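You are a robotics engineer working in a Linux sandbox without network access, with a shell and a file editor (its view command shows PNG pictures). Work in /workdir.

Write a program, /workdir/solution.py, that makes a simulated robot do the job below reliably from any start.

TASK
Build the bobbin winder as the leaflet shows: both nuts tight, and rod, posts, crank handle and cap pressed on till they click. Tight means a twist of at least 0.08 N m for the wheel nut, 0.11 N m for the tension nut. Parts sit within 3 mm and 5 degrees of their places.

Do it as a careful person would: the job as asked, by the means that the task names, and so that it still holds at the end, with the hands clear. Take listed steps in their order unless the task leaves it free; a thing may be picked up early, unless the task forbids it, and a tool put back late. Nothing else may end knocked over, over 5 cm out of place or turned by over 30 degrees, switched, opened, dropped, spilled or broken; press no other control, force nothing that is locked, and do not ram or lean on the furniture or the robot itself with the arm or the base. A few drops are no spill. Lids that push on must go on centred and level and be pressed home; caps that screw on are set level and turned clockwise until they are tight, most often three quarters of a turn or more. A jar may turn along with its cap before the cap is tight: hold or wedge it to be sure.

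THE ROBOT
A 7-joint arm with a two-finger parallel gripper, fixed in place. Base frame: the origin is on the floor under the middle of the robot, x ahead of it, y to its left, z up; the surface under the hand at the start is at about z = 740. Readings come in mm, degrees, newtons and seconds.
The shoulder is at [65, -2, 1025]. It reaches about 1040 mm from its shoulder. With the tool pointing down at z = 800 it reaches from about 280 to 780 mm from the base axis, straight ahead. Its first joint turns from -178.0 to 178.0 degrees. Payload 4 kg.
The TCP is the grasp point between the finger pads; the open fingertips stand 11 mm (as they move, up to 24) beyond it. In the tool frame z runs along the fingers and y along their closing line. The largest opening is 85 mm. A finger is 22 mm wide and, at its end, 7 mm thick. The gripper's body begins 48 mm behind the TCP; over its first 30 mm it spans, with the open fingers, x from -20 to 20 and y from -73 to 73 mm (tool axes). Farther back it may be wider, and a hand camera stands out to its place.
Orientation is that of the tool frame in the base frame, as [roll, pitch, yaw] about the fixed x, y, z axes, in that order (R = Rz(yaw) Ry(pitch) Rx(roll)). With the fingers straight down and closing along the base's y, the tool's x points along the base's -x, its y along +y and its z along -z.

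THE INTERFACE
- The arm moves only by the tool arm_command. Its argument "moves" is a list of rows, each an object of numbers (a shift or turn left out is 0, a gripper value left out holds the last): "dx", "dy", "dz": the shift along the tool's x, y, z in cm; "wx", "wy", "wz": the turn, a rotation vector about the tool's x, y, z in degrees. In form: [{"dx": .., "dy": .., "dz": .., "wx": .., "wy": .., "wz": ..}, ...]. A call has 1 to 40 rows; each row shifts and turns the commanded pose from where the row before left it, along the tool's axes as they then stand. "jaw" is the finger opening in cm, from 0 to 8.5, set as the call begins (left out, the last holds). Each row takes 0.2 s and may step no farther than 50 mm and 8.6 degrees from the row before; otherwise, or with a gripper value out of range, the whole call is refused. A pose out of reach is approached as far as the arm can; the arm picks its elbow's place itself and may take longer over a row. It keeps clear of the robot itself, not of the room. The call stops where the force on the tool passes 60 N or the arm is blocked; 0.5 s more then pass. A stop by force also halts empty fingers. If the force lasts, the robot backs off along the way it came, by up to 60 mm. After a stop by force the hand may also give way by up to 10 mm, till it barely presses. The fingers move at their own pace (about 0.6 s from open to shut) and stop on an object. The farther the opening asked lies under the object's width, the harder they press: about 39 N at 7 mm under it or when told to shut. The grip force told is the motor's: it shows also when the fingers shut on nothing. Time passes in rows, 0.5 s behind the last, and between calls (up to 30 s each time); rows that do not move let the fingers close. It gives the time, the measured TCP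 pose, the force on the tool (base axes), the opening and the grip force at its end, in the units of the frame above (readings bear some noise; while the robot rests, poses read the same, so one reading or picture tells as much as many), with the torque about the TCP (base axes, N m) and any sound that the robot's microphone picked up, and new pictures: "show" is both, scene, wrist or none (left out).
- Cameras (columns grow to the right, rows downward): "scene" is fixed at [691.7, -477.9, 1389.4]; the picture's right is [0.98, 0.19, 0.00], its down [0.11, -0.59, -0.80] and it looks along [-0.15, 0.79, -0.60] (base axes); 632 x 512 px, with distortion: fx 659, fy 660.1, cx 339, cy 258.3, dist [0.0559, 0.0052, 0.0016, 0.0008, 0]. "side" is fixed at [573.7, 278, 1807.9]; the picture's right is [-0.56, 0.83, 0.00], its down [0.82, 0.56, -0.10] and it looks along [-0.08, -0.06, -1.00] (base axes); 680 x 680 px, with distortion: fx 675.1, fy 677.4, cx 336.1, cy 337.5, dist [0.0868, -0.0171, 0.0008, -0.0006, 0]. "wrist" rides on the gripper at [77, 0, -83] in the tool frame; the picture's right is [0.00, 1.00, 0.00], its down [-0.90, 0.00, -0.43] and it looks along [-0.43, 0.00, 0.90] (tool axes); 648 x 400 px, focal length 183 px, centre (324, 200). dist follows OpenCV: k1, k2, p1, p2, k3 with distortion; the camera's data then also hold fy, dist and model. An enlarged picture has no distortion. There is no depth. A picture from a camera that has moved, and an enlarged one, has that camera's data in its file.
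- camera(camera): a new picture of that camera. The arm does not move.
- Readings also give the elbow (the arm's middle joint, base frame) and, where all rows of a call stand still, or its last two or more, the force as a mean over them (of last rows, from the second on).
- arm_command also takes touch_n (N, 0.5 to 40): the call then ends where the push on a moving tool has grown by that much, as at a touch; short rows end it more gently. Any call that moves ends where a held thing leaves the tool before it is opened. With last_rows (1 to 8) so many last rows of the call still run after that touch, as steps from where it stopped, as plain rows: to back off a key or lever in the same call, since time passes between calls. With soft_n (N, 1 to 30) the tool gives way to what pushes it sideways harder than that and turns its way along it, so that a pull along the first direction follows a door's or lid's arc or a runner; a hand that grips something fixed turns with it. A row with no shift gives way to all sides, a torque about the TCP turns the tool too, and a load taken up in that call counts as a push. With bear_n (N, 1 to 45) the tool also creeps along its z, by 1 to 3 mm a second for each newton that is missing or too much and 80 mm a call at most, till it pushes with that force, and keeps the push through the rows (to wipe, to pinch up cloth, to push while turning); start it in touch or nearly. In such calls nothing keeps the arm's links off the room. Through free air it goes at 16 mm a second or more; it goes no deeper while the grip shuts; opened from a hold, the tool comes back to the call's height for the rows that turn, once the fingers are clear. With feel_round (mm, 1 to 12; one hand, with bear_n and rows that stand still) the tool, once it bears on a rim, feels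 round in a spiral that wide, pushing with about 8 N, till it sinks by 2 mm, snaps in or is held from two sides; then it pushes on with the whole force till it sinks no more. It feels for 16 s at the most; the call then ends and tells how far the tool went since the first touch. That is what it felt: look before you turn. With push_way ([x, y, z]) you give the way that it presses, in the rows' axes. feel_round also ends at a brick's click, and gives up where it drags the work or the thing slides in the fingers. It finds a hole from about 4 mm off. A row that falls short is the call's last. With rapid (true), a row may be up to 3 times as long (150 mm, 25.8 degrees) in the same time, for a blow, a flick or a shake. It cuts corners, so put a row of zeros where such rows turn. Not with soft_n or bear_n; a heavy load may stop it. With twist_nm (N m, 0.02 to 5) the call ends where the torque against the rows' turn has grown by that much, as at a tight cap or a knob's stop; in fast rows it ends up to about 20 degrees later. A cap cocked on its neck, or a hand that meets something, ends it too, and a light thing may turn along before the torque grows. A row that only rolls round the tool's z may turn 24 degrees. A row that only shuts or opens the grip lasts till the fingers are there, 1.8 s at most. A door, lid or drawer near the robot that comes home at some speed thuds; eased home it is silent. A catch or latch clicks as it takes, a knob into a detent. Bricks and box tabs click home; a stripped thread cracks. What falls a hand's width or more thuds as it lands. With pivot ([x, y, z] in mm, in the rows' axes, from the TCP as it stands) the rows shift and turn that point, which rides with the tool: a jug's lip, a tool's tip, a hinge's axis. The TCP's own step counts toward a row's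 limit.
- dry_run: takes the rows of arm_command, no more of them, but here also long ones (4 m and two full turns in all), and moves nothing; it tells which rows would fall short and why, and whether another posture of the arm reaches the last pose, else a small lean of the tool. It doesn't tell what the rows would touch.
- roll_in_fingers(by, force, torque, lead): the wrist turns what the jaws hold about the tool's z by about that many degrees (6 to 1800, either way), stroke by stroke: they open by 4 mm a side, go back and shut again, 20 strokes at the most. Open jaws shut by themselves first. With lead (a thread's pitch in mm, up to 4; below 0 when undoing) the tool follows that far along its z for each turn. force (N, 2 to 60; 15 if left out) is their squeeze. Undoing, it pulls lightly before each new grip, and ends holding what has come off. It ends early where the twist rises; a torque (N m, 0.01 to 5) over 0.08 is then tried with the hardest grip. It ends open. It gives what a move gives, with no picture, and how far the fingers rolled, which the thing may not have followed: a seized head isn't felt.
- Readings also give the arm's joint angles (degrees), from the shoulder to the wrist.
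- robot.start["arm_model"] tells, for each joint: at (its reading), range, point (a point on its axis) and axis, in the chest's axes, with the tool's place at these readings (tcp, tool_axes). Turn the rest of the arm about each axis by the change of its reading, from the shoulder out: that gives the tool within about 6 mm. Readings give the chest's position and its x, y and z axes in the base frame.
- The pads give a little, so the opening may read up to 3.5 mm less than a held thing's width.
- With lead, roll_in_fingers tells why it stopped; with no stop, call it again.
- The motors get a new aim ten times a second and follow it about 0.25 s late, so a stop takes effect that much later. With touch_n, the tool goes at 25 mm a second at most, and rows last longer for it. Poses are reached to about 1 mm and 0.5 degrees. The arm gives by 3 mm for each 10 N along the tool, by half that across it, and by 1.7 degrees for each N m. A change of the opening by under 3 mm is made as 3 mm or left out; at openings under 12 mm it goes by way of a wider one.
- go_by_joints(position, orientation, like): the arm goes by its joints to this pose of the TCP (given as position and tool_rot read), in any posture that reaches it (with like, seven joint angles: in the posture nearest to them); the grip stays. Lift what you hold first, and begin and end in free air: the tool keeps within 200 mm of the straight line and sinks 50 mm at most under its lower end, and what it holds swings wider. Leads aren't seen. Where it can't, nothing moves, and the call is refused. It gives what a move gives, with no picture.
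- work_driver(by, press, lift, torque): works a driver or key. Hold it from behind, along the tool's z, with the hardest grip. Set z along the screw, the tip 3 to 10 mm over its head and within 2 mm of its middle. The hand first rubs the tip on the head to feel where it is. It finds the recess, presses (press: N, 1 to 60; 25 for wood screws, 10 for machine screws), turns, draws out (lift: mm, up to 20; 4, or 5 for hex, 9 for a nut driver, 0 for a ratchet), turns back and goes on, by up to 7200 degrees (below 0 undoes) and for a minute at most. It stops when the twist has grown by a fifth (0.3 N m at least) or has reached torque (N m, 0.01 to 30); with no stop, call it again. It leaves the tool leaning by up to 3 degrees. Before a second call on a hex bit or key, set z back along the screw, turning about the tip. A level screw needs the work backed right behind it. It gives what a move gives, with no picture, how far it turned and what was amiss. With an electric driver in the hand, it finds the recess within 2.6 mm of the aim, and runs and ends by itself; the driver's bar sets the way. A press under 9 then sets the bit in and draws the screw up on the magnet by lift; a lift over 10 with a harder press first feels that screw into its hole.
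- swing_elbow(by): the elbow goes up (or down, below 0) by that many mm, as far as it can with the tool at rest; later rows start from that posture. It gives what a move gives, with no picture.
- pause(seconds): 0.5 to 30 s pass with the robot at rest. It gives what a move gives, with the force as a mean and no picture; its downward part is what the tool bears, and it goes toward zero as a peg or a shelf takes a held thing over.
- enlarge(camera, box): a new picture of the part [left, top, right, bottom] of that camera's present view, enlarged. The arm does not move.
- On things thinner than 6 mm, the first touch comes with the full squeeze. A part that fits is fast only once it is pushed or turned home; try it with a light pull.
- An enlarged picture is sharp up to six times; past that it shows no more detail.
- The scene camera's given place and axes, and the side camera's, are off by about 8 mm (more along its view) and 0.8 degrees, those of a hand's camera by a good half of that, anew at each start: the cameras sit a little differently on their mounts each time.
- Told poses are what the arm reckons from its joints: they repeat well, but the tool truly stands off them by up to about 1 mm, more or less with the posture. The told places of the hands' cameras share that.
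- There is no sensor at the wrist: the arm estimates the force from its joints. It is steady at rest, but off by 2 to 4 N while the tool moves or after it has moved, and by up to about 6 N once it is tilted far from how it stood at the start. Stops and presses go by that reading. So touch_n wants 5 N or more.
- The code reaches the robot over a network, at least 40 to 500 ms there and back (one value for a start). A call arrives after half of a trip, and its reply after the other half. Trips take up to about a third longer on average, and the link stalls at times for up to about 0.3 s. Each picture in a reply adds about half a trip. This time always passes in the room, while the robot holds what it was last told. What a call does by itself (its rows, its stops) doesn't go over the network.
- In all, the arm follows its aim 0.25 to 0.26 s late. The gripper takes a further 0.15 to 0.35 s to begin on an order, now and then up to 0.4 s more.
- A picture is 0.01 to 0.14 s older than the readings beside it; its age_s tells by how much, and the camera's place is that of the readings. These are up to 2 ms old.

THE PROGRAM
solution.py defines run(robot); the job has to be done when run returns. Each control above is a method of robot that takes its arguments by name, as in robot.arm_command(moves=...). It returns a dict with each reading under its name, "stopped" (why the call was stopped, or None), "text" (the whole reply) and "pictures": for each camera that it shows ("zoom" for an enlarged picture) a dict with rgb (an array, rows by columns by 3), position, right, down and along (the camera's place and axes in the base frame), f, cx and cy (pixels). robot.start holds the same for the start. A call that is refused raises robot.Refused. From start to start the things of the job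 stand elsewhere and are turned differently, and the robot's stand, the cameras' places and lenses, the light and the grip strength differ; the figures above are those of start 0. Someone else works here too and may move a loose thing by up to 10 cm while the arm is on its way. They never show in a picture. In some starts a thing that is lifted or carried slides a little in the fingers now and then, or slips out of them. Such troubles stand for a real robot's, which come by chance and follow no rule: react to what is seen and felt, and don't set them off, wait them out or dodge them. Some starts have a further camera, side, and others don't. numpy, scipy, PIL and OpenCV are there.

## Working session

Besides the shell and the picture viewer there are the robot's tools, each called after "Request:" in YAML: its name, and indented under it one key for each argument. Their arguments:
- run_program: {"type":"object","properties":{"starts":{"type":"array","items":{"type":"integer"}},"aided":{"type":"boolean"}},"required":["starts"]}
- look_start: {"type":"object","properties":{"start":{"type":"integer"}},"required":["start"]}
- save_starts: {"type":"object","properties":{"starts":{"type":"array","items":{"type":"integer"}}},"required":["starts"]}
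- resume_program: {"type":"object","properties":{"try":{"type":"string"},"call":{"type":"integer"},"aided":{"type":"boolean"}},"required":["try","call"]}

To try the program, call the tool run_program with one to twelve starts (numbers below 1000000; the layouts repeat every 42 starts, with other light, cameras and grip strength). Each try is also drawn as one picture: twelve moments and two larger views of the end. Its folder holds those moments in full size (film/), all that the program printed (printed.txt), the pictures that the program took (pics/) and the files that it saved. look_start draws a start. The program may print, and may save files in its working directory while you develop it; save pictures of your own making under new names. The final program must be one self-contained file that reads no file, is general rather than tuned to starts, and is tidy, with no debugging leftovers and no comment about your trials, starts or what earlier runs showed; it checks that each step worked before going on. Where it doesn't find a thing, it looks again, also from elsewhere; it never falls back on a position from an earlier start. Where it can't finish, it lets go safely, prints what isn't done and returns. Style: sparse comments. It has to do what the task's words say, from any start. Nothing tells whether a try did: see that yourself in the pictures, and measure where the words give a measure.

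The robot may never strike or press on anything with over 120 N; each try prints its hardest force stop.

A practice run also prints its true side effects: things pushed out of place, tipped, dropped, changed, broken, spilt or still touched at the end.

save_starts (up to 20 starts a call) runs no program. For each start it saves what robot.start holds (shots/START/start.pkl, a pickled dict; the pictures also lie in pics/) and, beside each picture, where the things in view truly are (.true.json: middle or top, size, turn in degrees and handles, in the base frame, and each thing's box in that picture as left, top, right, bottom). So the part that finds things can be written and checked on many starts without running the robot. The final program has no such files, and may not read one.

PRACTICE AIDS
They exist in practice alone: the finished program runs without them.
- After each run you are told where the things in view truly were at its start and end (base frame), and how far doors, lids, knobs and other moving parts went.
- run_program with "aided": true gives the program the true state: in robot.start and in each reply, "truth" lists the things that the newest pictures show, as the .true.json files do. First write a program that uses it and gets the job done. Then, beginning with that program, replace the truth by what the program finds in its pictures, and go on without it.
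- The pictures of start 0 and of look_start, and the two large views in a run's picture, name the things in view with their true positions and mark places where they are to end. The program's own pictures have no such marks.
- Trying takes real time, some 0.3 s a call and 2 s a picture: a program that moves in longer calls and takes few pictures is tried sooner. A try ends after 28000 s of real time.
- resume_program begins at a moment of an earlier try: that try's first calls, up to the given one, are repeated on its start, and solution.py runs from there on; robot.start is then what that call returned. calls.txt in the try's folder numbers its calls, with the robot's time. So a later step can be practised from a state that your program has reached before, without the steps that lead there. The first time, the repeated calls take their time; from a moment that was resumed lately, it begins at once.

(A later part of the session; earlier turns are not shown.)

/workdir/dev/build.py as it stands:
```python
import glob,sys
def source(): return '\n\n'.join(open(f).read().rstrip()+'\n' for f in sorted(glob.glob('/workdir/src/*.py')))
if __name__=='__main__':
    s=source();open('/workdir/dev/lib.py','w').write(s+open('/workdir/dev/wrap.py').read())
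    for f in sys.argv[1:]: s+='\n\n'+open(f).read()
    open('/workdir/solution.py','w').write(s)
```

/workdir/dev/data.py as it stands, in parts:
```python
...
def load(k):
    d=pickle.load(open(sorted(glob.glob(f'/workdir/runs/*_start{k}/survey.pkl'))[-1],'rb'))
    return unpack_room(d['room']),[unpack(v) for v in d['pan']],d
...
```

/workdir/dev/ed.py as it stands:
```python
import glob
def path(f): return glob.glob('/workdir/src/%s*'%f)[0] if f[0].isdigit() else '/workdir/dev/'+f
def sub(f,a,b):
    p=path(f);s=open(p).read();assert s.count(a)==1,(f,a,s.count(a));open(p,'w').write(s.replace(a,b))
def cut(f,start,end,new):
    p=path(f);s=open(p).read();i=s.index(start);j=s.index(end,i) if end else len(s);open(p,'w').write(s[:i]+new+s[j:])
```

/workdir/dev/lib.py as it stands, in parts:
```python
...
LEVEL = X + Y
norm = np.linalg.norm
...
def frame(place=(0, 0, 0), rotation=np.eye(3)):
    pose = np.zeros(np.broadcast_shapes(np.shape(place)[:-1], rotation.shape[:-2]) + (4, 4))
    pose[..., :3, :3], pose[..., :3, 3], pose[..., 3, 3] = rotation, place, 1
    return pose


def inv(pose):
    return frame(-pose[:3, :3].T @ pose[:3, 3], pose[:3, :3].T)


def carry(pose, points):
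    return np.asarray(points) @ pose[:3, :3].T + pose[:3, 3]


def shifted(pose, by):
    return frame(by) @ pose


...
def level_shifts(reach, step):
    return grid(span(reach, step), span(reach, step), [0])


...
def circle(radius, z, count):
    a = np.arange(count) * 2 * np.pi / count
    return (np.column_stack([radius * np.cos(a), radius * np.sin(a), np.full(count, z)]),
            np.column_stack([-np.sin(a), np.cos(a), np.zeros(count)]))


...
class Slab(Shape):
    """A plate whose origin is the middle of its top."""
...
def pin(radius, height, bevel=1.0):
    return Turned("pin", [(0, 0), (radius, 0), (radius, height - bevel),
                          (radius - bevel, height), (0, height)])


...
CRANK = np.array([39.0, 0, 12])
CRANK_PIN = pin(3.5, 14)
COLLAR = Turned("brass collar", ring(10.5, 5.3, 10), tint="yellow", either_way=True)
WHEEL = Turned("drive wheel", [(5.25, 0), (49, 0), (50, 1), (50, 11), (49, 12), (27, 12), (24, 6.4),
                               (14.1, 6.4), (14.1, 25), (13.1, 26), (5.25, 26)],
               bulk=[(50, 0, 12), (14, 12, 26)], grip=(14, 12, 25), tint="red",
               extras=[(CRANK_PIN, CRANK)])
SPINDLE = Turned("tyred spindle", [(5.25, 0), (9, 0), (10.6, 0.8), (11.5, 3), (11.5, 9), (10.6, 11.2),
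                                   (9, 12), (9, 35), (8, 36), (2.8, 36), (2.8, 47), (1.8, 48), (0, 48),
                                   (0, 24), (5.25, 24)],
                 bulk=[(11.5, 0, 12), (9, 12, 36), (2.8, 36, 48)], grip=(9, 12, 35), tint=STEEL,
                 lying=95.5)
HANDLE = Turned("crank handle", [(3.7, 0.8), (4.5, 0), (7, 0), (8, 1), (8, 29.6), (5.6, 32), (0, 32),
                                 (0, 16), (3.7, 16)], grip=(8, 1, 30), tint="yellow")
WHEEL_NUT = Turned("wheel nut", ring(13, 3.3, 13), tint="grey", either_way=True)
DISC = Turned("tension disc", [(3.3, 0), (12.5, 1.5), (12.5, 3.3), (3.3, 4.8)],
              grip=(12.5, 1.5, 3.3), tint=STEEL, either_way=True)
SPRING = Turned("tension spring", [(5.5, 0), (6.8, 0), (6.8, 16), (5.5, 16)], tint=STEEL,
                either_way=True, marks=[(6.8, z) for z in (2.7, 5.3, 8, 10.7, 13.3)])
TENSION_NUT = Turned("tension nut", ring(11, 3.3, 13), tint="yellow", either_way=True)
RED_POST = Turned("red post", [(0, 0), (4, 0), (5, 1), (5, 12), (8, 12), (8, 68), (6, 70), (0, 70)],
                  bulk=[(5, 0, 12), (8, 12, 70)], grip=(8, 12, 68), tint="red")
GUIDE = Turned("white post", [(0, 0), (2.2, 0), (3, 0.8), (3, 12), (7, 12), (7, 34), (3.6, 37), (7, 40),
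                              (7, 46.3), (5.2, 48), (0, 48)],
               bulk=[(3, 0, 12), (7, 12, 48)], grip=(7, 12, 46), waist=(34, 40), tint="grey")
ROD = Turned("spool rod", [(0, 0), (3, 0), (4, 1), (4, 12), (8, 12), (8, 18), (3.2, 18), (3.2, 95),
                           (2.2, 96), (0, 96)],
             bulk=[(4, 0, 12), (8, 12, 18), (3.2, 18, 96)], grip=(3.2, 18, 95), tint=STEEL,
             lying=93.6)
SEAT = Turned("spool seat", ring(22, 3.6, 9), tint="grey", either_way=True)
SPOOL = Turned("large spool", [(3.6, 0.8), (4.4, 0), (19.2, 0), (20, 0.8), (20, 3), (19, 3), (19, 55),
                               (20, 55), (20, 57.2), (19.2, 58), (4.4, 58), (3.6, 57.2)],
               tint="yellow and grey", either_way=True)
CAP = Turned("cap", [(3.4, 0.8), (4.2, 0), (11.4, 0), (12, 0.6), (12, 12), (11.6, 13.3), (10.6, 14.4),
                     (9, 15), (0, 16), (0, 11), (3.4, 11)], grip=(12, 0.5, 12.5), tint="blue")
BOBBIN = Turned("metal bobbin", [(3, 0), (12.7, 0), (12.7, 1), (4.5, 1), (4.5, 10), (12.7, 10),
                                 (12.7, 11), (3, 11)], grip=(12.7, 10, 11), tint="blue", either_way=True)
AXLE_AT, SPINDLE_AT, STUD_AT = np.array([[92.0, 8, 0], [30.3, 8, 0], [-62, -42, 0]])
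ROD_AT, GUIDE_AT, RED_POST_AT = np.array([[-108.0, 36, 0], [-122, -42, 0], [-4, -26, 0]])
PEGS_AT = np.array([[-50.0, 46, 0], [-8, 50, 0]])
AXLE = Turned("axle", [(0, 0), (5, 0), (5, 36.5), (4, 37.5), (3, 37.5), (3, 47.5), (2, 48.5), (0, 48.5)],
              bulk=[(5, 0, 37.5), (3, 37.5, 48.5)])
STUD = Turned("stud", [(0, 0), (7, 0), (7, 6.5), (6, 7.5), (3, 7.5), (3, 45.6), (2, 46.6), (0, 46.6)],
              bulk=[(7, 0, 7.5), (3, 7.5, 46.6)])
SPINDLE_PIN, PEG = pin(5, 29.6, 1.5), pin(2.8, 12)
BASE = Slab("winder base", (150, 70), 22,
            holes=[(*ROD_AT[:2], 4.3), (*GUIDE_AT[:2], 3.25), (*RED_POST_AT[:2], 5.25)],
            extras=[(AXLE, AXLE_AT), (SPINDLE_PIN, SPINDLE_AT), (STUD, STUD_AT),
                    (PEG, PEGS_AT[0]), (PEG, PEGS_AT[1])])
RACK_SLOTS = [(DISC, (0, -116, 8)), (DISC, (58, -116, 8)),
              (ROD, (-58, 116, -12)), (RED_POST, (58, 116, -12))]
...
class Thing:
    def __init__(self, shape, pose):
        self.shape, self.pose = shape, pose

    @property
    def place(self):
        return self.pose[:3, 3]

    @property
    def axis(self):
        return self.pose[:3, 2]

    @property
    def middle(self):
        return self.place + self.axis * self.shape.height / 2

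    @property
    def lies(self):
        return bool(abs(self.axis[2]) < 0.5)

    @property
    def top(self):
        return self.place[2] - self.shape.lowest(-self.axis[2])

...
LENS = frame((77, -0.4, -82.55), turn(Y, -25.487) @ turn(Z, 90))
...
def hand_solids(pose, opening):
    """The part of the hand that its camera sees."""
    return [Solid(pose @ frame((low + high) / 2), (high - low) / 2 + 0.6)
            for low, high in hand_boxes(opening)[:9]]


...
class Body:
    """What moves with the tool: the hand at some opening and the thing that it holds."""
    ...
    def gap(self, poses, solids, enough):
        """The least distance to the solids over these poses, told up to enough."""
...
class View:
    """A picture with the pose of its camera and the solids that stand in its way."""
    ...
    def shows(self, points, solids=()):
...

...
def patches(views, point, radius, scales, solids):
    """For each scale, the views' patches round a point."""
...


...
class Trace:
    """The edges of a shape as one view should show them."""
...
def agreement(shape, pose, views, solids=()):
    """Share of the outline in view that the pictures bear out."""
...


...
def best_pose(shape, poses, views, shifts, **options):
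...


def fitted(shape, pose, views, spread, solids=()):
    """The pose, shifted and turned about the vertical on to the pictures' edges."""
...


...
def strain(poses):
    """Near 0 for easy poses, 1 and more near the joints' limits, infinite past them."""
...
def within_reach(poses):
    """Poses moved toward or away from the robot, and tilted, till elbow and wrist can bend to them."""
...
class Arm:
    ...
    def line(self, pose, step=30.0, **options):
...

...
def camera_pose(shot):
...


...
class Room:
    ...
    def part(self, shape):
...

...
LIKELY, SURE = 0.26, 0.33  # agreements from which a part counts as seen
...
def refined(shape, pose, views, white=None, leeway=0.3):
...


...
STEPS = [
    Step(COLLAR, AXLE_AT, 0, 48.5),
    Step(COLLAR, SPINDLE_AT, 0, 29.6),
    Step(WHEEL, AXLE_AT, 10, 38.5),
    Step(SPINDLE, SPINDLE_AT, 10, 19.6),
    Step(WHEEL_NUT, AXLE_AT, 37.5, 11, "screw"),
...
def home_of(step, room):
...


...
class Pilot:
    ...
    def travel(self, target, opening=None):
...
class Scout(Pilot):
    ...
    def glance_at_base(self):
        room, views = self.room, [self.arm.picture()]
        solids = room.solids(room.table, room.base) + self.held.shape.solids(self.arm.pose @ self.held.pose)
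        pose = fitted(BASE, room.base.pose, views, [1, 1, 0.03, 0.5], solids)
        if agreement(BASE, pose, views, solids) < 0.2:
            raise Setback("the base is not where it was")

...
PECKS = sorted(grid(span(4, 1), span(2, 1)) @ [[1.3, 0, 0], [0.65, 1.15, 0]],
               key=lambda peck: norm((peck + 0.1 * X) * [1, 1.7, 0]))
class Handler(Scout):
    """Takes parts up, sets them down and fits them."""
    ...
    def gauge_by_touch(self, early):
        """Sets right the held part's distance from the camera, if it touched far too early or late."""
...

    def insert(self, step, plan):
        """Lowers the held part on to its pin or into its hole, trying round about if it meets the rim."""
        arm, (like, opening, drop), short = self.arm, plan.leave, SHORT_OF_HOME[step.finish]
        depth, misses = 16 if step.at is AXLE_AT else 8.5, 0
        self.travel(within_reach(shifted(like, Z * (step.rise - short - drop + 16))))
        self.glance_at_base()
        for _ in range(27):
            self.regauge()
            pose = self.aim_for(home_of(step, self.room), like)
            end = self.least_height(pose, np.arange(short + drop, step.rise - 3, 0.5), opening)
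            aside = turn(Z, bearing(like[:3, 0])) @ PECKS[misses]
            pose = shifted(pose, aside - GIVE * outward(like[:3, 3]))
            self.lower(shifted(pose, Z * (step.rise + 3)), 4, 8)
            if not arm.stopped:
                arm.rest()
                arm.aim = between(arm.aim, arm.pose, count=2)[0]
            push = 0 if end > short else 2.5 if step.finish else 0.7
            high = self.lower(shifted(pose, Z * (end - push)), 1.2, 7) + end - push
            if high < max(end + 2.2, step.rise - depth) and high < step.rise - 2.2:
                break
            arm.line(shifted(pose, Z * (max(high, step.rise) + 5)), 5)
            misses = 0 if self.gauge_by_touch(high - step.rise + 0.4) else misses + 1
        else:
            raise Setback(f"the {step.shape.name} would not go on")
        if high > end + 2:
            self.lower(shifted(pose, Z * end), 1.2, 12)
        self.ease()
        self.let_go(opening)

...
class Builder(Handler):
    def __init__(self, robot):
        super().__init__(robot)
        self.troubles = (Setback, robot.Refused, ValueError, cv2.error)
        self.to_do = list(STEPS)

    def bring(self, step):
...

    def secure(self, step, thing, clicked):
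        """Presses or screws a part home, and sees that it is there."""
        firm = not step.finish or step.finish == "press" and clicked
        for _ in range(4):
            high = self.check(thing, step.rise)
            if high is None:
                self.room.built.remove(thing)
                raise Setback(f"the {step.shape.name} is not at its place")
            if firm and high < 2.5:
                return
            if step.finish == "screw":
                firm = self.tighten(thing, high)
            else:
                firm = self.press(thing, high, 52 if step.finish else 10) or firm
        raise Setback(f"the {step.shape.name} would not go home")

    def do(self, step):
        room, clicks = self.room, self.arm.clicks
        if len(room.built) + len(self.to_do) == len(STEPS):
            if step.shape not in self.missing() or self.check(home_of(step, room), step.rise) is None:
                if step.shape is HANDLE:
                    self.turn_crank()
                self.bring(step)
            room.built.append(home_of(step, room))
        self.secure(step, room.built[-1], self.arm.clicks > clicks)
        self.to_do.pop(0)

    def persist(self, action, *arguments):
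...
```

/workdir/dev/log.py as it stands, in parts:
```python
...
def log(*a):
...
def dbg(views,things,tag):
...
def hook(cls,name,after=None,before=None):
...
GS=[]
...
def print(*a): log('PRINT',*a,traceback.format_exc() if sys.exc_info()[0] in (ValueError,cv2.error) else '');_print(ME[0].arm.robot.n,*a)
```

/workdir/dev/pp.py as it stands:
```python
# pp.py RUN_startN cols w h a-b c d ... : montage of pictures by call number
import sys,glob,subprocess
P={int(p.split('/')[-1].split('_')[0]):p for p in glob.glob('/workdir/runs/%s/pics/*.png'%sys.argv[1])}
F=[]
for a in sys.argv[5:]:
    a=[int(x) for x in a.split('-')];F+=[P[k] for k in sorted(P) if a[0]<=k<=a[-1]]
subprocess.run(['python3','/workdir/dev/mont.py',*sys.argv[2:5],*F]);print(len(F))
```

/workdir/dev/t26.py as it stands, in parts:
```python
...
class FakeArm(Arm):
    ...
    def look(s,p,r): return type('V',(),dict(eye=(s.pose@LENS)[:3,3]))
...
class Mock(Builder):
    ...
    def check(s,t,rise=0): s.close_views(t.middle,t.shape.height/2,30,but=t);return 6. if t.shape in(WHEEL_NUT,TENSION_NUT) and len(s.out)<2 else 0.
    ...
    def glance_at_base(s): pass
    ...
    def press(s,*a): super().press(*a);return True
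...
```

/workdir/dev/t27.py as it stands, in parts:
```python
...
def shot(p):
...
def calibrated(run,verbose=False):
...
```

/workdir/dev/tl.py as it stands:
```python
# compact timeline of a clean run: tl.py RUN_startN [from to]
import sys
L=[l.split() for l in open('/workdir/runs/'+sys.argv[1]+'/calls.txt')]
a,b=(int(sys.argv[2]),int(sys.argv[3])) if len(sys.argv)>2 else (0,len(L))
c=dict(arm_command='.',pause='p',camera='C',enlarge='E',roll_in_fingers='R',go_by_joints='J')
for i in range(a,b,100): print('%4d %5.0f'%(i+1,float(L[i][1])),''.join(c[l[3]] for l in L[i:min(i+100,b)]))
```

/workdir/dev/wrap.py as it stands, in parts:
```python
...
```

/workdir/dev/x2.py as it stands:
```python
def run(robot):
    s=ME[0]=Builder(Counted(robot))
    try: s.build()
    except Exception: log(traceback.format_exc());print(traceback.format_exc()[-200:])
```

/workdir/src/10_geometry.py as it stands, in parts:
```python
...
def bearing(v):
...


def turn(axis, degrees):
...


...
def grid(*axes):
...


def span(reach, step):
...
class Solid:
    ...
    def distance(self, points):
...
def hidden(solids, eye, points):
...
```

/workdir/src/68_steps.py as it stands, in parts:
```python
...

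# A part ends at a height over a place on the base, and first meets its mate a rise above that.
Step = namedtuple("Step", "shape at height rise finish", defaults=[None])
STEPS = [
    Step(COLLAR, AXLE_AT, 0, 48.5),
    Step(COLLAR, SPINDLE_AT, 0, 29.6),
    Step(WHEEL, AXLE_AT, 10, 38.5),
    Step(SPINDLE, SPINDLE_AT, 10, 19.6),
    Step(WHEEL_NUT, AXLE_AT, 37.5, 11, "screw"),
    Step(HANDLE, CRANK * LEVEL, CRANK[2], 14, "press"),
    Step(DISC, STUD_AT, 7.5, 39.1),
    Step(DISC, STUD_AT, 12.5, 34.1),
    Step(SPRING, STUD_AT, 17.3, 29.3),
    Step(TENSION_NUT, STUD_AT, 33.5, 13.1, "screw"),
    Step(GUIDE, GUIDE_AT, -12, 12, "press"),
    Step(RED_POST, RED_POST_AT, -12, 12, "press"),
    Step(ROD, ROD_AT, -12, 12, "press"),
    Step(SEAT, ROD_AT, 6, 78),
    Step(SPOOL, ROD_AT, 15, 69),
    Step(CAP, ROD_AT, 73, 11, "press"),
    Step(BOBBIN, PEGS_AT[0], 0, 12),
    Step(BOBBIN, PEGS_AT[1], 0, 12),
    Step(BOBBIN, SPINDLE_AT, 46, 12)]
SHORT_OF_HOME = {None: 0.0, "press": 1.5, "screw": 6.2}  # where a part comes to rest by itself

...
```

```bash
cd /workdir/dev; cat > t31.py <<'E'
# glance: visible length and agreement with occluders, over recorded insertions
from t27 import *
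import pickle
O=pickle.load(open('/tmp/ins.pkl','rb'));rows=[]
for run in sorted({o[0] for o in O if o[0][:3] in('046','047','052')}):
    s=calibrated(run);room=s.room;oo=[o for o in O if o[0]==run]
    jobs=[(k,o[1]) for k,o in enumerate(oo)] if len(oo)==19 or '73' in run else []
    if '73' in run: jobs+=[(15,'/workdir/runs/%s/pics/%d_wrist.png'%(run,n)) for n in(1383,1497,1648)]
    for k,p in jobs:
        room.built=[]
        for st in STEPS[:k]: room.built.append(home_of(st,room))
        st=STEPS[k];d=shot(p);told=camera_pose(d);T=told@inv(LENS)
        v=View(d['rgb'],told@s.arm.mount,d['f'],(d['cx']-.5,d['cy']-.5),hand_solids(T,2*st.shape.grip[0]))
        solids=room.solids(room.table,room.base)+st.shape.solids(shifted(home_of(st,room).pose,Z*(st.rise+16)))
        pose=fitted(BASE,room.base.pose,[v],[1,1,.03,.5],solids)
        wrong=fitted(BASE,shifted(room.base.pose,np.array([20.,15,0])),[v],[1,1,.03,.5],solids)
        rows.append((round(Trace(BASE,pose,v,solids).lengths.sum()),round(float(agreement(BASE,pose,[v],solids)),2),round(float(agreement(BASE,wrong,[v],solids)),2),st.shape.name,run[-2:]))
print(len(rows));print(sorted(rows)[:16]);print(sorted(rows,key=lambda r:r[1])[:10]);print(np.percentile([r[2] for r in rows],[50,90,99]))
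E
cat > t32.py <<'E'
# single-view fits of pins and holes in the calibration pictures, against the base fitted in the same picture
from t27 import *
rng=np.random.default_rng(0)
M=[('axle',AXLE,AXLE_AT),('spin',SPINDLE_PIN,SPINDLE_AT),('stud',STUD,STUD_AT),('peg',PEG,PEGS_AT[0])]+[('hole%.0f'%r,pin(r,.1,.05),np.array([x,y,-.1])) for x,y,r in BASE.holes]
R={m[0]:[] for m in M}
for run in sys.argv[1:]:
    s=calibrated(run)
    for v in s.fits[-1][0]:
        B=fitted(BASE,s.room.base.pose,[v],[1,1,1,.3])
        for name,shape,at in M:
            pose=B@frame(at);top=carry(pose,Z*shape.height)
            if not v.shows(top+circle(12,0,8)[0]).all() or norm(v.eye-top)>260: continue
            c,f=patches([v],top,22,(2,4),[])
            st=shifted(pose,rng.uniform(-3,3,3)*LEVEL)
            g=refined(shape,best_pose(shape,[st],c,level_shifts(8,.7),exact=True),f,leeway=.03)
            R[name].append((norm((g.place-pose[:3,3])[:2]),g.agreement))
for k,r in R.items():
    r=np.array(r);ok=r[:,1]>.15;print(k,len(r),'err',np.percentile(r[:,0],[50,90,99,100]),'a',np.percentile(r[:,1],[1,10,50]),'bad a',r[r[:,0]>1.2][:,1])
E
export OMP_NUM_THREADS=1; python3 t31.py & python3 t32.py $(cd ../runs; ls -d 046* 047* 052*); wait; grep -n "def level_shifts" -A4 ../src/*.py
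```

```text
axle 76 err [0.29 0.55 1.73 1.86] a [0.28 0.33 0.47] bad a [0.38 0.3  0.34]
spin 107 err [0.24 0.38 0.82 2.66] a [0.26 0.32 0.44] bad a [0.34]
stud 90 err [0.26 0.95 6.97 7.2 ] a [0.19 0.25 0.41] bad a [0.25 0.18 0.38 0.24 0.2  0.25]
peg 76 err [0.24 0.44 0.92 1.02] a [0.26 0.31 0.36] bad a []
hole4 43 err [0.21 0.55 1.16 1.52] a [0.39 0.44 0.49] bad a [0.38]
hole3 28 err [0.18 0.38 0.61 0.65] a [0.37 0.38 0.44] bad a []
hole5 88 err [0.12 0.4  0.61 0.68] a [0.41 0.45 0.52] bad a []
323
[(0, 0.0, 0.0, 'cap', '73'), (0, 0.0, 0.02, 'cap', '73'), (0, 0.0, 0.07, 'cap', '73'), (61, 0.66, -0.01, 'drive wheel', '67'), (64, 0.73, 0.08, 'drive wheel', '22'), (68, 0.65, 0.03, 'drive wheel', '25'), (74, 0.71, 0.38, 'crank handle', '72'), (79, 0.71, 0.33, 'crank handle', '21'), (80, 0.69, 0.09, 'crank handle', '73'), (82, 0.6, 0.14, 'drive wheel', '30'), (82, 0.61, 0.21, 'drive wheel', '72'), (82, 0.72, -0.07, 'crank handle', '26'), (83, 0.55, -0.02, 'spool rod', '28'), (83, 0.68, 0.08, 'drive wheel', '21'), (94, 0.47, 0.21, 'cap', '22'), (111, 0.53, 0.04, 'metal bobbin', '54')]
[(0, 0.0, 0.02, 'cap', '73'), (0, 0.0, 0.07, 'cap', '73'), (0, 0.0, 0.0, 'cap', '73'), (395, 0.35, 0.04, 'crank handle', '23'), (173, 0.37, -0.01, 'metal bobbin', '60'), (360, 0.37, 0.05, 'crank handle', '62'), (155, 0.39, 0.07, 'metal bobbin', '20'), (419, 0.41, 0.02, 'white post', '20'), (609, 0.41, 0.0, 'brass collar', '54'), (202, 0.42, -0.04, 'spool seat', '23')]
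[0.02 0.08 0.28]
../src/10_geometry.py:87:def level_shifts(reach, step):
../src/10_geometry.py-88-    return grid(span(reach, step), span(reach, step), [0])
../src/10_geometry.py-89-
../src/10_geometry.py-90-
../src/10_geometry.py-91-def yawed(pose, yaws):
```

```bash
cd /workdir/dev && python3 - <<'E'
from ed import *
sub('75','''        if agreement(BASE, pose, views, solids) < 0.2:
''','''        telling = Trace(BASE, pose, views[0], solids).lengths.sum() > 90
        if telling and agreement(BASE, pose, views, solids) < 0.18:
''')
sub('20','''BASE = Slab("winder base", (150, 70), 22,
            holes=[(*ROD_AT[:2], 4.3), (*GUIDE_AT[:2], 3.25), (*RED_POST_AT[:2], 5.25)],
''','''BASE = Slab("winder base", (150, 70), 22,
            holes=[(*ROD_AT[:2], 4.3), (*GUIDE_AT[:2], 3.25), (*RED_POST_AT[:2], 5.25)],
''')
sub('20','''RACK_SLOTS = [''','''ROD_HOLE, GUIDE_HOLE, RED_POST_HOLE = (pin(radius, 0.1, 0.05) for _, _, radius in BASE.holes)
RACK_SLOTS = [''')
s=open('../src/68_steps.py').read()
a=s.index('# A part ends');b=s.index('SHORT_OF_HOME')
s=s[:a]+'''# A part ends at a height over a place on the base, and first meets its mate a rise above that.
Step = namedtuple("Step", "shape mate at height rise finish", defaults=[None])
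STEPS = [
    Step(COLLAR, AXLE, AXLE_AT, 0, 48.5),
    Step(COLLAR, SPINDLE_PIN, SPINDLE_AT, 0, 29.6),
    Step(WHEEL, AXLE, AXLE_AT, 10, 38.5),
    Step(SPINDLE, SPINDLE_PIN, SPINDLE_AT, 10, 19.6),
    Step(WHEEL_NUT, AXLE, AXLE_AT, 37.5, 11, "screw"),
    Step(HANDLE, CRANK_PIN, CRANK * LEVEL, CRANK[2], 14, "press"),
    Step(DISC, STUD, STUD_AT, 7.5, 39.1),
    Step(DISC, STUD, STUD_AT, 12.5, 34.1),
    Step(SPRING, STUD, STUD_AT, 17.3, 29.3),
    Step(TENSION_NUT, STUD, STUD_AT, 33.5, 13.1, "screw"),
    Step(GUIDE, GUIDE_HOLE, GUIDE_AT, -12, 12, "press"),
    Step(RED_POST, RED_POST_HOLE, RED_POST_AT, -12, 12, "press"),
    Step(ROD, ROD_HOLE, ROD_AT, -12, 12, "press"),
    Step(SEAT, ROD, ROD_AT, 6, 78),
    Step(SPOOL, ROD, ROD_AT, 15, 69),
    Step(CAP, ROD, ROD_AT, 73, 11, "press"),
    Step(BOBBIN, PEG, PEGS_AT[0], 0, 12),
    Step(BOBBIN, PEG, PEGS_AT[1], 0, 12),
    Step(BOBBIN, SPINDLE, SPINDLE_AT, 46, 12)]
'''+s[b:]
open('../src/68_steps.py','w').write(s)
sub('80','''    def insert(self, step, plan):''','''    def sight_mate(self, step, off):
        """Looks past the held part at its pin or hole; tells how far off its place that is seen."""
        arm, solids, back = self.arm, self.room.solids(), within_reach(shifted(self.arm.aim, 11 * Z))
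        expected = shifted(home_of(step, self.room).pose, Z * (step.rise - step.mate.height))
        top, body = carry(expected, Z * step.mate.height), Body(arm.opening, self.held)
        others = [solid for solid in solids if solid.distance(top[None] - 2 * Z)[0] > 0]
        for shift in sorted(grid(span(45, 15), span(45, 15), [0, 20, 50]), key=norm):
            pose = shifted(back, shift)
            screens = others + self.held.shape.solids(pose @ self.held.pose) + hand_solids(pose, arm.opening)
            if (np.isfinite(strain(pose)) and body.gap(pose, solids, 9) >= 9
                    and not hidden(screens, (pose @ LENS)[:3, 3], top + off + circle(9, 1, 12)[0]).any()):
                break
        else:
            return off
        arm.line(back)
        self.travel(pose)
        coarse, fine = patches([arm.look(top + off, 28)], top + off, 26, (2, 4), screens)
        rough = best_pose(step.mate, [shifted(expected, off)], coarse, level_shifts(7, 0.7), exact=True)
        seen = refined(step.mate, rough, fine, leeway=0.03)
        self.travel(back)
        return LEVEL * (seen.place - expected[:3, 3]) if seen.agreement > LIKELY else off

    def insert(self, step, plan):''')
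sub('80','''        depth, misses = 16 if step.at is AXLE_AT else 8.5, 0
''','''        depth, misses, off = 16 if step.mate is AXLE else 8.5, 0, np.zeros(3)
''')
sub('80','''            aside = turn(Z, bearing(like[:3, 0])) @ PECKS[misses]
''','''            aside = off + turn(Z, bearing(like[:3, 0])) @ PECKS[max(misses - 1, 0)]
''')
sub('80','''            misses = 0 if self.gauge_by_touch(high - step.rise + 0.4) else misses + 1
''','''            misses = 0 if self.gauge_by_touch(high - step.rise + 0.4) else misses + 1
            off = self.sight_mate(step, off)
''')
sub('90','''        self.to_do = list(STEPS)
''','''        self.to_do, self.earlier_clicks = list(STEPS), 0
''')
sub('90','''    def secure(self, step, thing, clicked):
        """Presses or screws a part home, and sees that it is there."""
        firm = not step.finish or step.finish == "press" and clicked
        for _ in range(4):
            high = self.check(thing, step.rise)
            if high is None:
''','''    @property
    def clicked(self):
        return self.arm.clicks > self.earlier_clicks

    def secure(self, step, thing):
        """Presses or screws a part home, and sees that it is there."""
        firm = not step.finish or step.finish == "press" and self.clicked
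        for _ in range(4):
            high = self.check(thing, step.rise)
            beside_its_pin = step.shape is HANDLE and firm and not self.clicked
            if high is None or beside_its_pin:
''')
sub('90','''        room, clicks = self.room, self.arm.clicks
''','''        room = self.room
''')
sub('90','''        self.secure(step, room.built[-1], self.arm.clicks > clicks)
        self.to_do.pop(0)
''','''        self.secure(step, room.built[-1])
        self.to_do.pop(0)
        self.earlier_clicks = self.arm.clicks
''')
E
cat t26.py; cat ../src/60_room.py | sed -n 1,80p; grep -n "def hidden" -A8 ../src/10_geometry.py; cat drop.py
```

```text
# whole job on a kinematic mock (no vision): RUN [dx dy] shifts the room
from lib import *
class FakeArm(Arm):
    def __init__(s,aim): s.aim=s.pose=aim;s.opening=85.;s.force=np.zeros(3);s.stopped=None;s.clicks=0;s.bad=[];s.n=0
    joints=property(lambda s:np.nan_to_num(posture(s.aim)))
    def follow(s,poses,**o):
        poses=np.array(poses);s.stopped=None
        if 'jaw' in o: s.opening=o['jaw']*10
        w=np.array([s.aim,*poses])
        for a,b in zip(w,w[1:]):
            d=inv(a)@b;assert norm(d[:3,3])<=50 and np.degrees(Rotation.from_matrix(d[:3,:3]).magnitude())<=8.6
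        q=posture(poses)
        if np.isnan(q).any(): s.bad.append('REACH')
        elif (q[:,5]>116).any() or (np.abs(q[:,6])>175).any(): s.bad.append('JOINT %s'%posture(w)[:,5].round())
        if not o.get('touch_n') and not o.get('twist_nm') and norm((w[0]-w[-1])[:2,3])>20:
            g=Body(s.opening,S.held).gap(poses,S.room.solids(),5)
            if g<3: s.bad.append('GAP%.0f'%g)
        s.aim=s.pose=poses[-1]
        if 'twist_nm' in o:
            s.n+=1
            if s.n>24: s.stopped='torque'
        return True
    def jaw(s,o): s.opening=max(o,S.w)
    def rest(s): pass
    def look(s,p,r): return type('V',(),dict(eye=(s.pose@LENS)[:3,3]))
    def go_by_joints(s,p): s.aim=s.pose=p;return True
class Mock(Builder):
    def __init__(s,d): s.arm=FakeArm(d['aim']);s.room=unpack_room(d['room']);s.held=None;s.to_do=list(STEPS);s.w=0;s.out=[]
    def inspect(s,t): s.close_views(t.middle,t.top-t.middle[2],30,t.axis if t.lies and t.shape in(HANDLE,CAP) else None,t)
    def check(s,t,rise=0): s.close_views(t.middle,t.shape.height/2,30,but=t);return 6. if t.shape in(WHEEL_NUT,TENSION_NUT) and len(s.out)<2 else 0.
    def gauge(s,*a): return .5
    def glance_at_base(s): pass
    def take(s,t,p): s.w=p.width;s.out.append('%.1f(%d>%d%s)'%(p.cost,angle(p.take.pose[:3,2],-Z),angle(p.leave.pose[:3,2],-Z),' d%d'%p.leave.drop if p.leave.drop else ''));super().take(t,p)
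    def roll_nut(s): s.out.append('roll');return True
    def free_way(s,*a): w=super().free_way(*a);s.out.append('lean%.0f'%angle(w[0,:3,2],-Z));s.arm.n=0;return w
    def press(s,*a): super().press(*a);return True
    def turn_crank(s):
        for y in (170,-170,90,-90,20):
            s.room.turn_wheel(y if not s.room.part(HANDLE) else y/6);super().turn_crank()
        s.out.append('crank%.0f'%angle(s.arm.aim[:3,2],-Z))
d=pickle.load(open('../runs/%s/state00.pkl'%sys.argv[1],'rb'));S=Mock(d);r=S.room;by=np.array([*map(float,sys.argv[2:4] or (0,0)),0])
for t in [r.table,r.base,r.rack,r.leaflet,*r.loose]: t.pose=shifted(t.pose,by)
S.arm.aim=S.arm.pose=frame(np.array([450.,0,1100]),leaning(np.array([450.,0,1100]),0,0))
for st in STEPS+[None]:
    try: S.do(st) if st else S.turn_crank()
    except Setback as e:
        S.out.append('!!'+str(e));S.held=None
        if len(r.built)+len(S.to_do)==len(STEPS): r.built.append(home_of(st,r));r.loose.remove(next(t for t in r.loose if t.shape is st.shape))
        S.to_do.pop(0)
    print(st.shape.name.split()[-1] if st else 'end',*S.out,*S.arm.bad,end=' | ',flush=True);S.out=[];S.arm.bad=[]
print()
# ---------------------------------------------------------------- the table and what is on it

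class Room:
    def __init__(self):
        self.table = self.base = self.rack = self.leaflet = self.white = None
        self.loose, self.built = [], []

    def solids(self, *but):
        things = [self.table, self.base, self.rack, self.leaflet, *self.built, *self.loose]
        solids = [solid for thing in things if thing and thing not in but for solid in thing.solids()]
        if self.table and self.table not in but:
            wall = self.table.pose @ frame((0, TABLE.half[1] + 210, 400))
            solids.append(Solid(wall, (900, 200, 600)))
        return solids

    def screens(self, *but):
        return [slab.solids()[0] for slab in (self.base, self.rack, self.leaflet) if slab not in but]

    def fit_slab(self, slab, poses, views):
        """The best fit from these rough poses, with a liking for the first."""
        solids = self.screens(slab) + [solid for thing in self.built for solid in thing.solids()]
        poses = [best_pose(slab.shape, yawed(pose, span(2.5, 0.5)), views, level_shifts(16, 2),
                           solids=solids, step=3, exact=True) for pose in poses]
        poses = [fitted(slab.shape, pose, views, [3, 3, 0.01, 1], solids) for pose in poses]
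        return max(poses, key=lambda p: agreement(slab.shape, p, views, solids) + 0.05 * (p is poses[0]))

    def fit_furniture(self, views):
        rough = rough_layout(views, self.table)
        for old, new in ((self.base, rough.base), (self.rack, rough.rack)):
            if old.pose[:3, 0] @ new.pose[:3, 0] < 0:
                new.pose = new.pose @ HALF_TURN
        self.leaflet.pose = self.fit_slab(self.leaflet, [rough.leaflet.pose], views)
        pose = self.fit_slab(self.base, [self.base.pose, rough.base.pose], views)
        if np.abs(carry(pose - self.base.pose, BASE.corners)).max() > 1.3:
            self.move_base(pose)
        self.rack.pose = self.fit_slab(self.rack, [self.rack.pose, rough.rack.pose], views)
        self.table.pose = self.fit_slab(self.table, [self.table.pose], views)
        ground = self.ground(20)
        self.white = np.median(colours_at(views, ground[ground[..., 2] == self.table.place[2]]), axis=0)

    def floor(self, points):
        """Height of the surface under points."""
        return np.select([self.base.inset(points) > 0, self.rack.inset(points) > 0],
                         [self.base.place[2], self.rack.place[2]], self.table.place[2])

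    def ground(self, step):
        """An array of points on the surfaces, over the whole table."""
        x, y = (span(half, step) for half in TABLE.half)
        points = carry(self.table.pose, grid(x, y, [0]))
        points[:, 2] = self.floor(points)
        return points.reshape(len(x), len(y), 3)

    def part(self, shape):
        return next((thing for thing in self.built if thing.shape is shape), None)

    def turn_wheel(self, by):
        change = about(self.part(WHEEL).place, turn(Z, by))
        for thing in filter(None, map(self.part, (WHEEL, HANDLE))):
            thing.pose = change @ thing.pose

    def move_base(self, pose):
        change = pose @ inv(self.base.pose)
        for thing in (self.base, *self.built):
            thing.pose = change @ thing.pose


def plan_view(view, points, solids=()):
    """Colours at a square array of points, and where the view shows them."""
    few = points[::3, ::3]
    seen = view.shows(few.reshape(-1, 3), solids).reshape(few.shape[:2])
    seen = ndimage.binary_erosion(seen, np.ones((3, 3)), border_value=1).repeat(3, 0).repeat(3, 1)
    return sample(view.rgb, view.project(points)), seen[:len(points), :points.shape[1]]


def find_slab(shape, views, centre, reach, hue=None, cell=3.0):
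    """The level pose near the centre, and at its height, whose outline the views bear out best."""
    steps = span(reach, cell)
    size, mid = len(steps), len(steps) // 2
    points = centre + np.dstack([*np.meshgrid(steps, steps), np.zeros((size, size))])
    layers, count = 0, 0.3
132:def hidden(solids, eye, points):
133-    mask = np.zeros(len(points), bool)
134-    for solid in solids:
135-        mask |= solid.hides(eye, points)
136-    return mask
RNG=[None];PEND=[False];NDROP=[0]
def arm_drop(s,r,b,t,p):
    if RNG[0] is None: RNG[0]=np.random.default_rng(int(abs(s.room.base.place).sum()*100))
    PEND[0]=RNG[0].random()<.3
hook(Handler,'take',arm_drop)
_gl=Arm.glide
def gl(s,poses,**o):
    if PEND[0] and ME[0].held and norm((poses[-1]-s.aim)[:2,3])>60:
        PEND[0]=False;k=int(RNG[0].random()*(len(poses)-3))
        if k: _gl(s,poses[:k])
        log('DROP',ME[0].held.shape.name,carry(s.pose,ME[0].held.middle).round(),k,len(poses))
        s.follow(poses[k:k+3],jaw=(s.opening+8)/10);s.rest();ME[0].held=None;raise Setback('test drop')
    return _gl(s,poses,**o)
Arm.glide=gl
_p2=print
def print(*a): (log('PRINT',*a) if 'test drop' in a[0] else _p2(*a))
```

```bash
cd /workdir/dev && python3 - <<'E'
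s=open('t26.py').read()
s=s.replace('''    def glance_at_base(s): pass
''','''    def glance_at_base(s):
        import types
        g=Handler.insert.__globals__;st=s.to_do[0];a=s.arm.aim;s.arm.shift(-11*Z)
        g['patches']=lambda *x:(s.out.append('sight%s'%(s.arm.aim-a)[:3,3].round().astype(int)),0);g['best_pose']=lambda sh,p,*x,**k:p[0]
        g['refined']=lambda sh,p,*x,**k:types.SimpleNamespace(place=p[:3,3],agreement=1)
        s.sight_mate(st,np.zeros(3))
''')
open('t26.py','w').write(s)
E
cat > miss.py <<'E'
# practice harness: first attempt of each insertion is aimed off (build after log.py)
ERR=[np.zeros(3)];RNG=np.random.default_rng(1);BESIDE=[True]
def near(s,*ps): return any(norm(s.room.base.place[:2]-p)<8 for p in ps)
def before_insert(s,step,plan):
    if near(s,(459,-207),(472,136),(650,305)): ERR[0]=2.8*turn(Z,RNG.uniform(0,360))@X
    if step.shape is HANDLE and BESIDE[0] and near(s,(472,136),(412,-207),(368,-33)):
        BESIDE[0]=False;ERR[0]=s.room.part(WHEEL).pose[:3,:3]@([-2,13,0] if near(s,(472,136),(368,-33)) else [2,-12.5,0])
hook(Handler,'insert',lambda s,r,b,*a:ERR.__setitem__(0,np.zeros(3)),before_insert)
_af=Handler.aim_for
Handler.aim_for=lambda s,*a:shifted(_af(s,*a),ERR[0])
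hook(Handler,'sight_mate',None,lambda s,*a:ERR.__setitem__(0,np.zeros(3)))
hook(Handler,'withdraw',None,lambda s,*a:ERR.__setitem__(0,np.zeros(3)))
E
cat >> log.py <<'E'
def sm(s,r,b,step,off):
    if GS[-1] is b: return log('  sight: no view')
    g,v=GS[-1];log('  sight',r,'a',g.agreement);dbg(v,[g],'sight')
hook(Handler,'sight_mate',sm,lambda s,*a:GS[-1])
E
export OMP_NUM_THREADS=1; cd ..; python3 dev/build.py; cd dev; python3 t26.py 048_start31 & python3 t26.py 048_start31 -250 0; wait; python3 t26.py 044_start58 & python3 t26.py 044_start53; wait
```

```text
collar 2.1(12>12) sight[ 0  0 20] | collar 2.2(12>12) sight[-15   0   0] | collar 1.0(0>0) sight[-15   0   0] | collar 1.4(0>0) sight[-15   0   0] | wheel 2.1(31>31) | wheel 0.6(0>0) sight[-45 -30  20] | spindle 0.5(0>0) sight[-15   0   0] | spindle 1.3(24>24) sight[-15   0   0] | nut 1.2(12>12) sight[-15 -15   0] lean16 lean16 lean16 lean16 !!the wheel nut would not go home | nut 1.2(12>12) sight[-15   0   0] roll | collar 1.5(12>12) sight[  0 -15   0] | collar 1.3(0>0) sight[ 0  0 20] | collar 0.8(0>0) sight[  0 -15   0] | collar 0.8(0>0) sight[-15   0   0] | wheel 0.6(0>0) sight[-30 -45  20] | wheel 0.6(0>0) sight[-45  30  20] | spindle 0.2(0>0) sight[  0 -15   0] | spindle 0.7(12>12) sight[-15   0   0] | nut 0.8(0>0) sight[  0 -15   0] roll | nut 1.1(12>12) sight[ 0 15  0] roll | Traceback (most recent call last):
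  File "/workdir/dev/t26.py", line 50, in <module>
    try: S.do(st) if st else S.turn_crank()
         ~~~~^^^^
  File "/workdir/dev/lib.py", line 2073, in do
    self.secure(step, room.built[-1])
    ~~~~~~~~~~~^^^^^^^^^^^^^^^^^^^^^^
  File "/workdir/dev/lib.py", line 2056, in secure
    raise Setback(f"the {step.shape.name} is not at its place")
lib.Setback: the crank handle is not at its place

During handling of the above exception, another exception occurred:

Traceback (most recent call last):
  File "/workdir/dev/t26.py", line 53, in <module>
    if len(r.built)+len(S.to_do)==len(STEPS): r.built.append(home_of(st,r));r.loose.remove(next(t for t in r.loose if t.shape is st.shape))
                                                                                           ~~~~^^^^^^^^^^^^^^^^^^^^^^^^^^^^^^^^^^^^^^^^^^^
StopIteration
Traceback (most recent call last):
  File "/workdir/dev/t26.py", line 50, in <module>
    try: S.do(st) if st else S.turn_crank()
         ~~~~^^^^
  File "/workdir/dev/lib.py", line 2073, in do
    self.secure(step, room.built[-1])
    ~~~~~~~~~~~^^^^^^^^^^^^^^^^^^^^^^
  File "/workdir/dev/lib.py", line 2056, in secure
    raise Setback(f"the {step.shape.name} is not at its place")
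lib.Setback: the crank handle is not at its place

During handling of the above exception, another exception occurred:

Traceback (most recent call last):
  File "/workdir/dev/t26.py", line 53, in <module>
    if len(r.built)+len(S.to_do)==len(STEPS): r.built.append(home_of(st,r));r.loose.remove(next(t for t in r.loose if t.shape is st.shape))
                                                                                           ~~~~^^^^^^^^^^^^^^^^^^^^^^^^^^^^^^^^^^^^^^^^^^^
StopIteration
Traceback (most recent call last):
  File "/workdir/dev/t26.py", line 50, in <module>
    try: S.do(st) if st else S.turn_crank()
         ~~~~^^^^
  File "/workdir/dev/lib.py", line 2073, in do
    self.secure(step, room.built[-1])
    ~~~~~~~~~~~^^^^^^^^^^^^^^^^^^^^^^
  File "/workdir/dev/lib.py", line 2056, in secure
    raise Setback(f"the {step.shape.name} is not at its place")
lib.Setback: the crank handle is not at its place

During handling of the above exception, another exception occurred:

Traceback (most recent call last):
  File "/workdir/dev/t26.py", line 53, in <module>
    if len(r.built)+len(S.to_do)==len(STEPS): r.built.append(home_of(st,r));r.loose.remove(next(t for t in r.loose if t.shape is st.shape))
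                                                                                           ~~~~^^^^^^^^^^^^^^^^^^^^^^^^^^^^^^^^^^^^^^^^^^^
StopIteration
Traceback (most recent call last):
  File "/workdir/dev/t26.py", line 50, in <module>
    try: S.do(st) if st else S.turn_crank()
         ~~~~^^^^
  File "/workdir/dev/lib.py", line 2073, in do
    self.secure(step, room.built[-1])
    ~~~~~~~~~~~^^^^^^^^^^^^^^^^^^^^^^
  File "/workdir/dev/lib.py", line 2056, in secure
    raise Setback(f"the {step.shape.name} is not at its place")
lib.Setback: the crank handle is not at its place

During handling of the above exception, another exception occurred:

Traceback (most recent call last):
  File "/workdir/dev/t26.py", line 53, in <module>
    if len(r.built)+len(S.to_do)==len(STEPS): r.built.append(home_of(st,r));r.loose.remove(next(t for t in r.loose if t.shape is st.shape))
                                                                                           ~~~~^^^^^^^^^^^^^^^^^^^^^^^^^^^^^^^^^^^^^^^^^^^
StopIteration
```

```bash
cd /workdir/dev && python3 - <<'E'
from ed import *
s=open('t26.py').read()
s=s.replace("super().press(*a);return True","super().press(*a);s.arm.clicks+=1;return True").replace("s.w=0;s.out=[]","s.w=0;s.out=[];s.earlier_clicks=0").replace("len(s.out)<2","len(s.out)<3")
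open('t26.py','w').write(s)
sub('80','grid(span(45, 15), span(45, 15), [0, 20, 50])','grid(span(75, 15), span(75, 15), [0, 20, 50])')
E
export OMP_NUM_THREADS=1; cd ..; python3 dev/build.py; awk 'length>108 {print FNR": "length}' solution.py; cd dev; python3 t26.py 048_start31 >/tmp/a 2>&1 & python3 t26.py 044_start58 > /tmp/b 2>&1; wait; tail -n 3 /tmp/a /tmp/b
```

```text
1850: 109
==> /tmp/a <==
collar 2.1(12>12) sight[ 0  0 20] | collar 1.0(0>0) sight[-15   0   0] | wheel 2.1(31>31) sight[-60 -30   0] | spindle 0.5(0>0) sight[-15   0   0] | nut 1.2(12>12) sight[-15 -15   0] lean16 | handle crank22 5.9(24>24) 3.1(53>37) sight[-15  30   0] lean16 | disc 0.7(0>0) sight[-15   0   0] | disc 1.6(0>0 d3) sight[-15   0   0] | spring 1.3(12>12) sight[-15   0   0] | nut 0.5(0>0) sight[-15   0   0] roll | post 4.0(37>53) sight[-45   0   0] lean0 | post 0.1(0>0) sight[-15   0   0] lean0 | rod 0.1(0>0) sight[-15   0   0] lean0 | seat 2.7(31>31) sight[  0 -15   0] | spool 2.9(53>53) sight[0 0 0] | cap 0.6(0>0) sight[-15   0   0] lean0 | bobbin 0.7(0>0) sight[-15   0  20] | bobbin 0.7(0>0) sight[-15   0   0] | bobbin 0.8(0>0) sight[-15   0   0] | end crank12 | 

==> /tmp/b <==
collar 1.3(0>0) sight[ 0  0 20] | collar 0.8(0>0) sight[-15   0   0] | wheel 0.6(0>0) sight[-45  30  20] | spindle 0.7(12>12) sight[-15   0   0] | nut 1.1(12>12) sight[ 0 15  0] roll | handle crank25 3.2(37>53) sight[0 0 0] lean0 | disc 1.2(12>12) sight[ 0 15  0] | disc 1.6(0>0 d3) sight[ 0  0 20] | spring 5.9(0>0) 4.1(45>45 d3) sight[ 0 30  0] | nut 0.5(0>0) sight[-15   0   0] roll | post 3.3(37>53) sight[ 30 -30   0] lean0 | post 0.1(0>0) sight[ 0 15  0] lean0 | rod 0.1(0>0) sight[-15   0   0] lean0 | seat 2.7(31>31) sight[ 0 15  0] | spool 0.1(0>0) sight[ 0 15 20] | cap 1.2(12>12) sight[ 0 15  0] lean0 |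 bobbin 0.7(0>0) sight[-15   0   0] | bobbin 0.7(0>0) sight[-15   0   0] | bobbin 0.7(0>0) sight[-15   0   0] | end crank0 | 
```

```bash
cd /workdir/dev && python3 - <<'E'
from ed import *
sub('80','''            screens = others + self.held.shape.solids(pose @ self.held.pose) + hand_solids(pose, arm.opening)
''','''            screens = others + step.shape.solids(pose @ self.held.pose) + hand_solids(pose, arm.opening)
''')
E
cd ..; python3 dev/build.py dev/wrap.py dev/log.py dev/miss.py dev/x2.py; cat dev/odd.py | head -30
```

```text
import sys,re,glob,numpy as np
for d in sorted(sum((glob.glob('/workdir/runs/'+a+('*' if '_' not in a else '')) for a in sys.argv[1:]),[])):
    print('==',d.split('/')[-1]);step='';tries=[];n0=0
    def flush():
        if len(tries)>1: print(n0,step,'tries',' '.join(tries))
        tries.clear()
    for l in open(d+'/log.txt'):
        l=re.sub(' +',' ',l.strip());v=[np.array(x.split(),float) for x in re.findall(r'\[([-\d. e+]+)\]',l)];w=l.split();odd=False
        if len(w)<3: continue
        if w[2] in('STEP','PRINT'): flush()
        if w[2]=='STEP': step=' '.join(w[3:-2])
        elif w[2]=='held': odd='SLID' in l or abs(v[0]).max()>1.2 or float(re.search(r' a(-?[\d.]+)',l)[1])<.22
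        elif w[2]=='lower' and '(1.2, 7)' in l: n0=w[0] if not tries else n0;tries.append('%.1f'%v[0][2]);odd=abs(v[0][:2]).max()>1.8
        elif w[2]=='lower': odd='(1.2, 12)' in l
        elif w[2]=='check': odd='None' in l or float(re.search(r' a (-?[\d.]+)',l)[1])<.33 or abs(v[0][:2]).max()>1.8
        elif w[2]=='inspect': odd=float(w[-1])<.31 or abs(v[1]).max()>4
        elif w[2]=='base': odd=abs(np.array(v)).max()>.5
        elif w[2]=='examine': odd='[]' not in l
        elif w[2]=='glance': odd=float(w[3])<.3
        elif w[2]=='bytouch': odd='True' in l
        elif w[2]=='survey': odd='missing []' not in l
        elif w[2]=='stop': odd='touch' not in l and 'snap' not in l
        elif w[2] in('PRINT','Traceback'): odd='built' not in l
        if odd: print(w[0],'<%s>'%step,' '.join(w[2:])[:130])
    flush()
```

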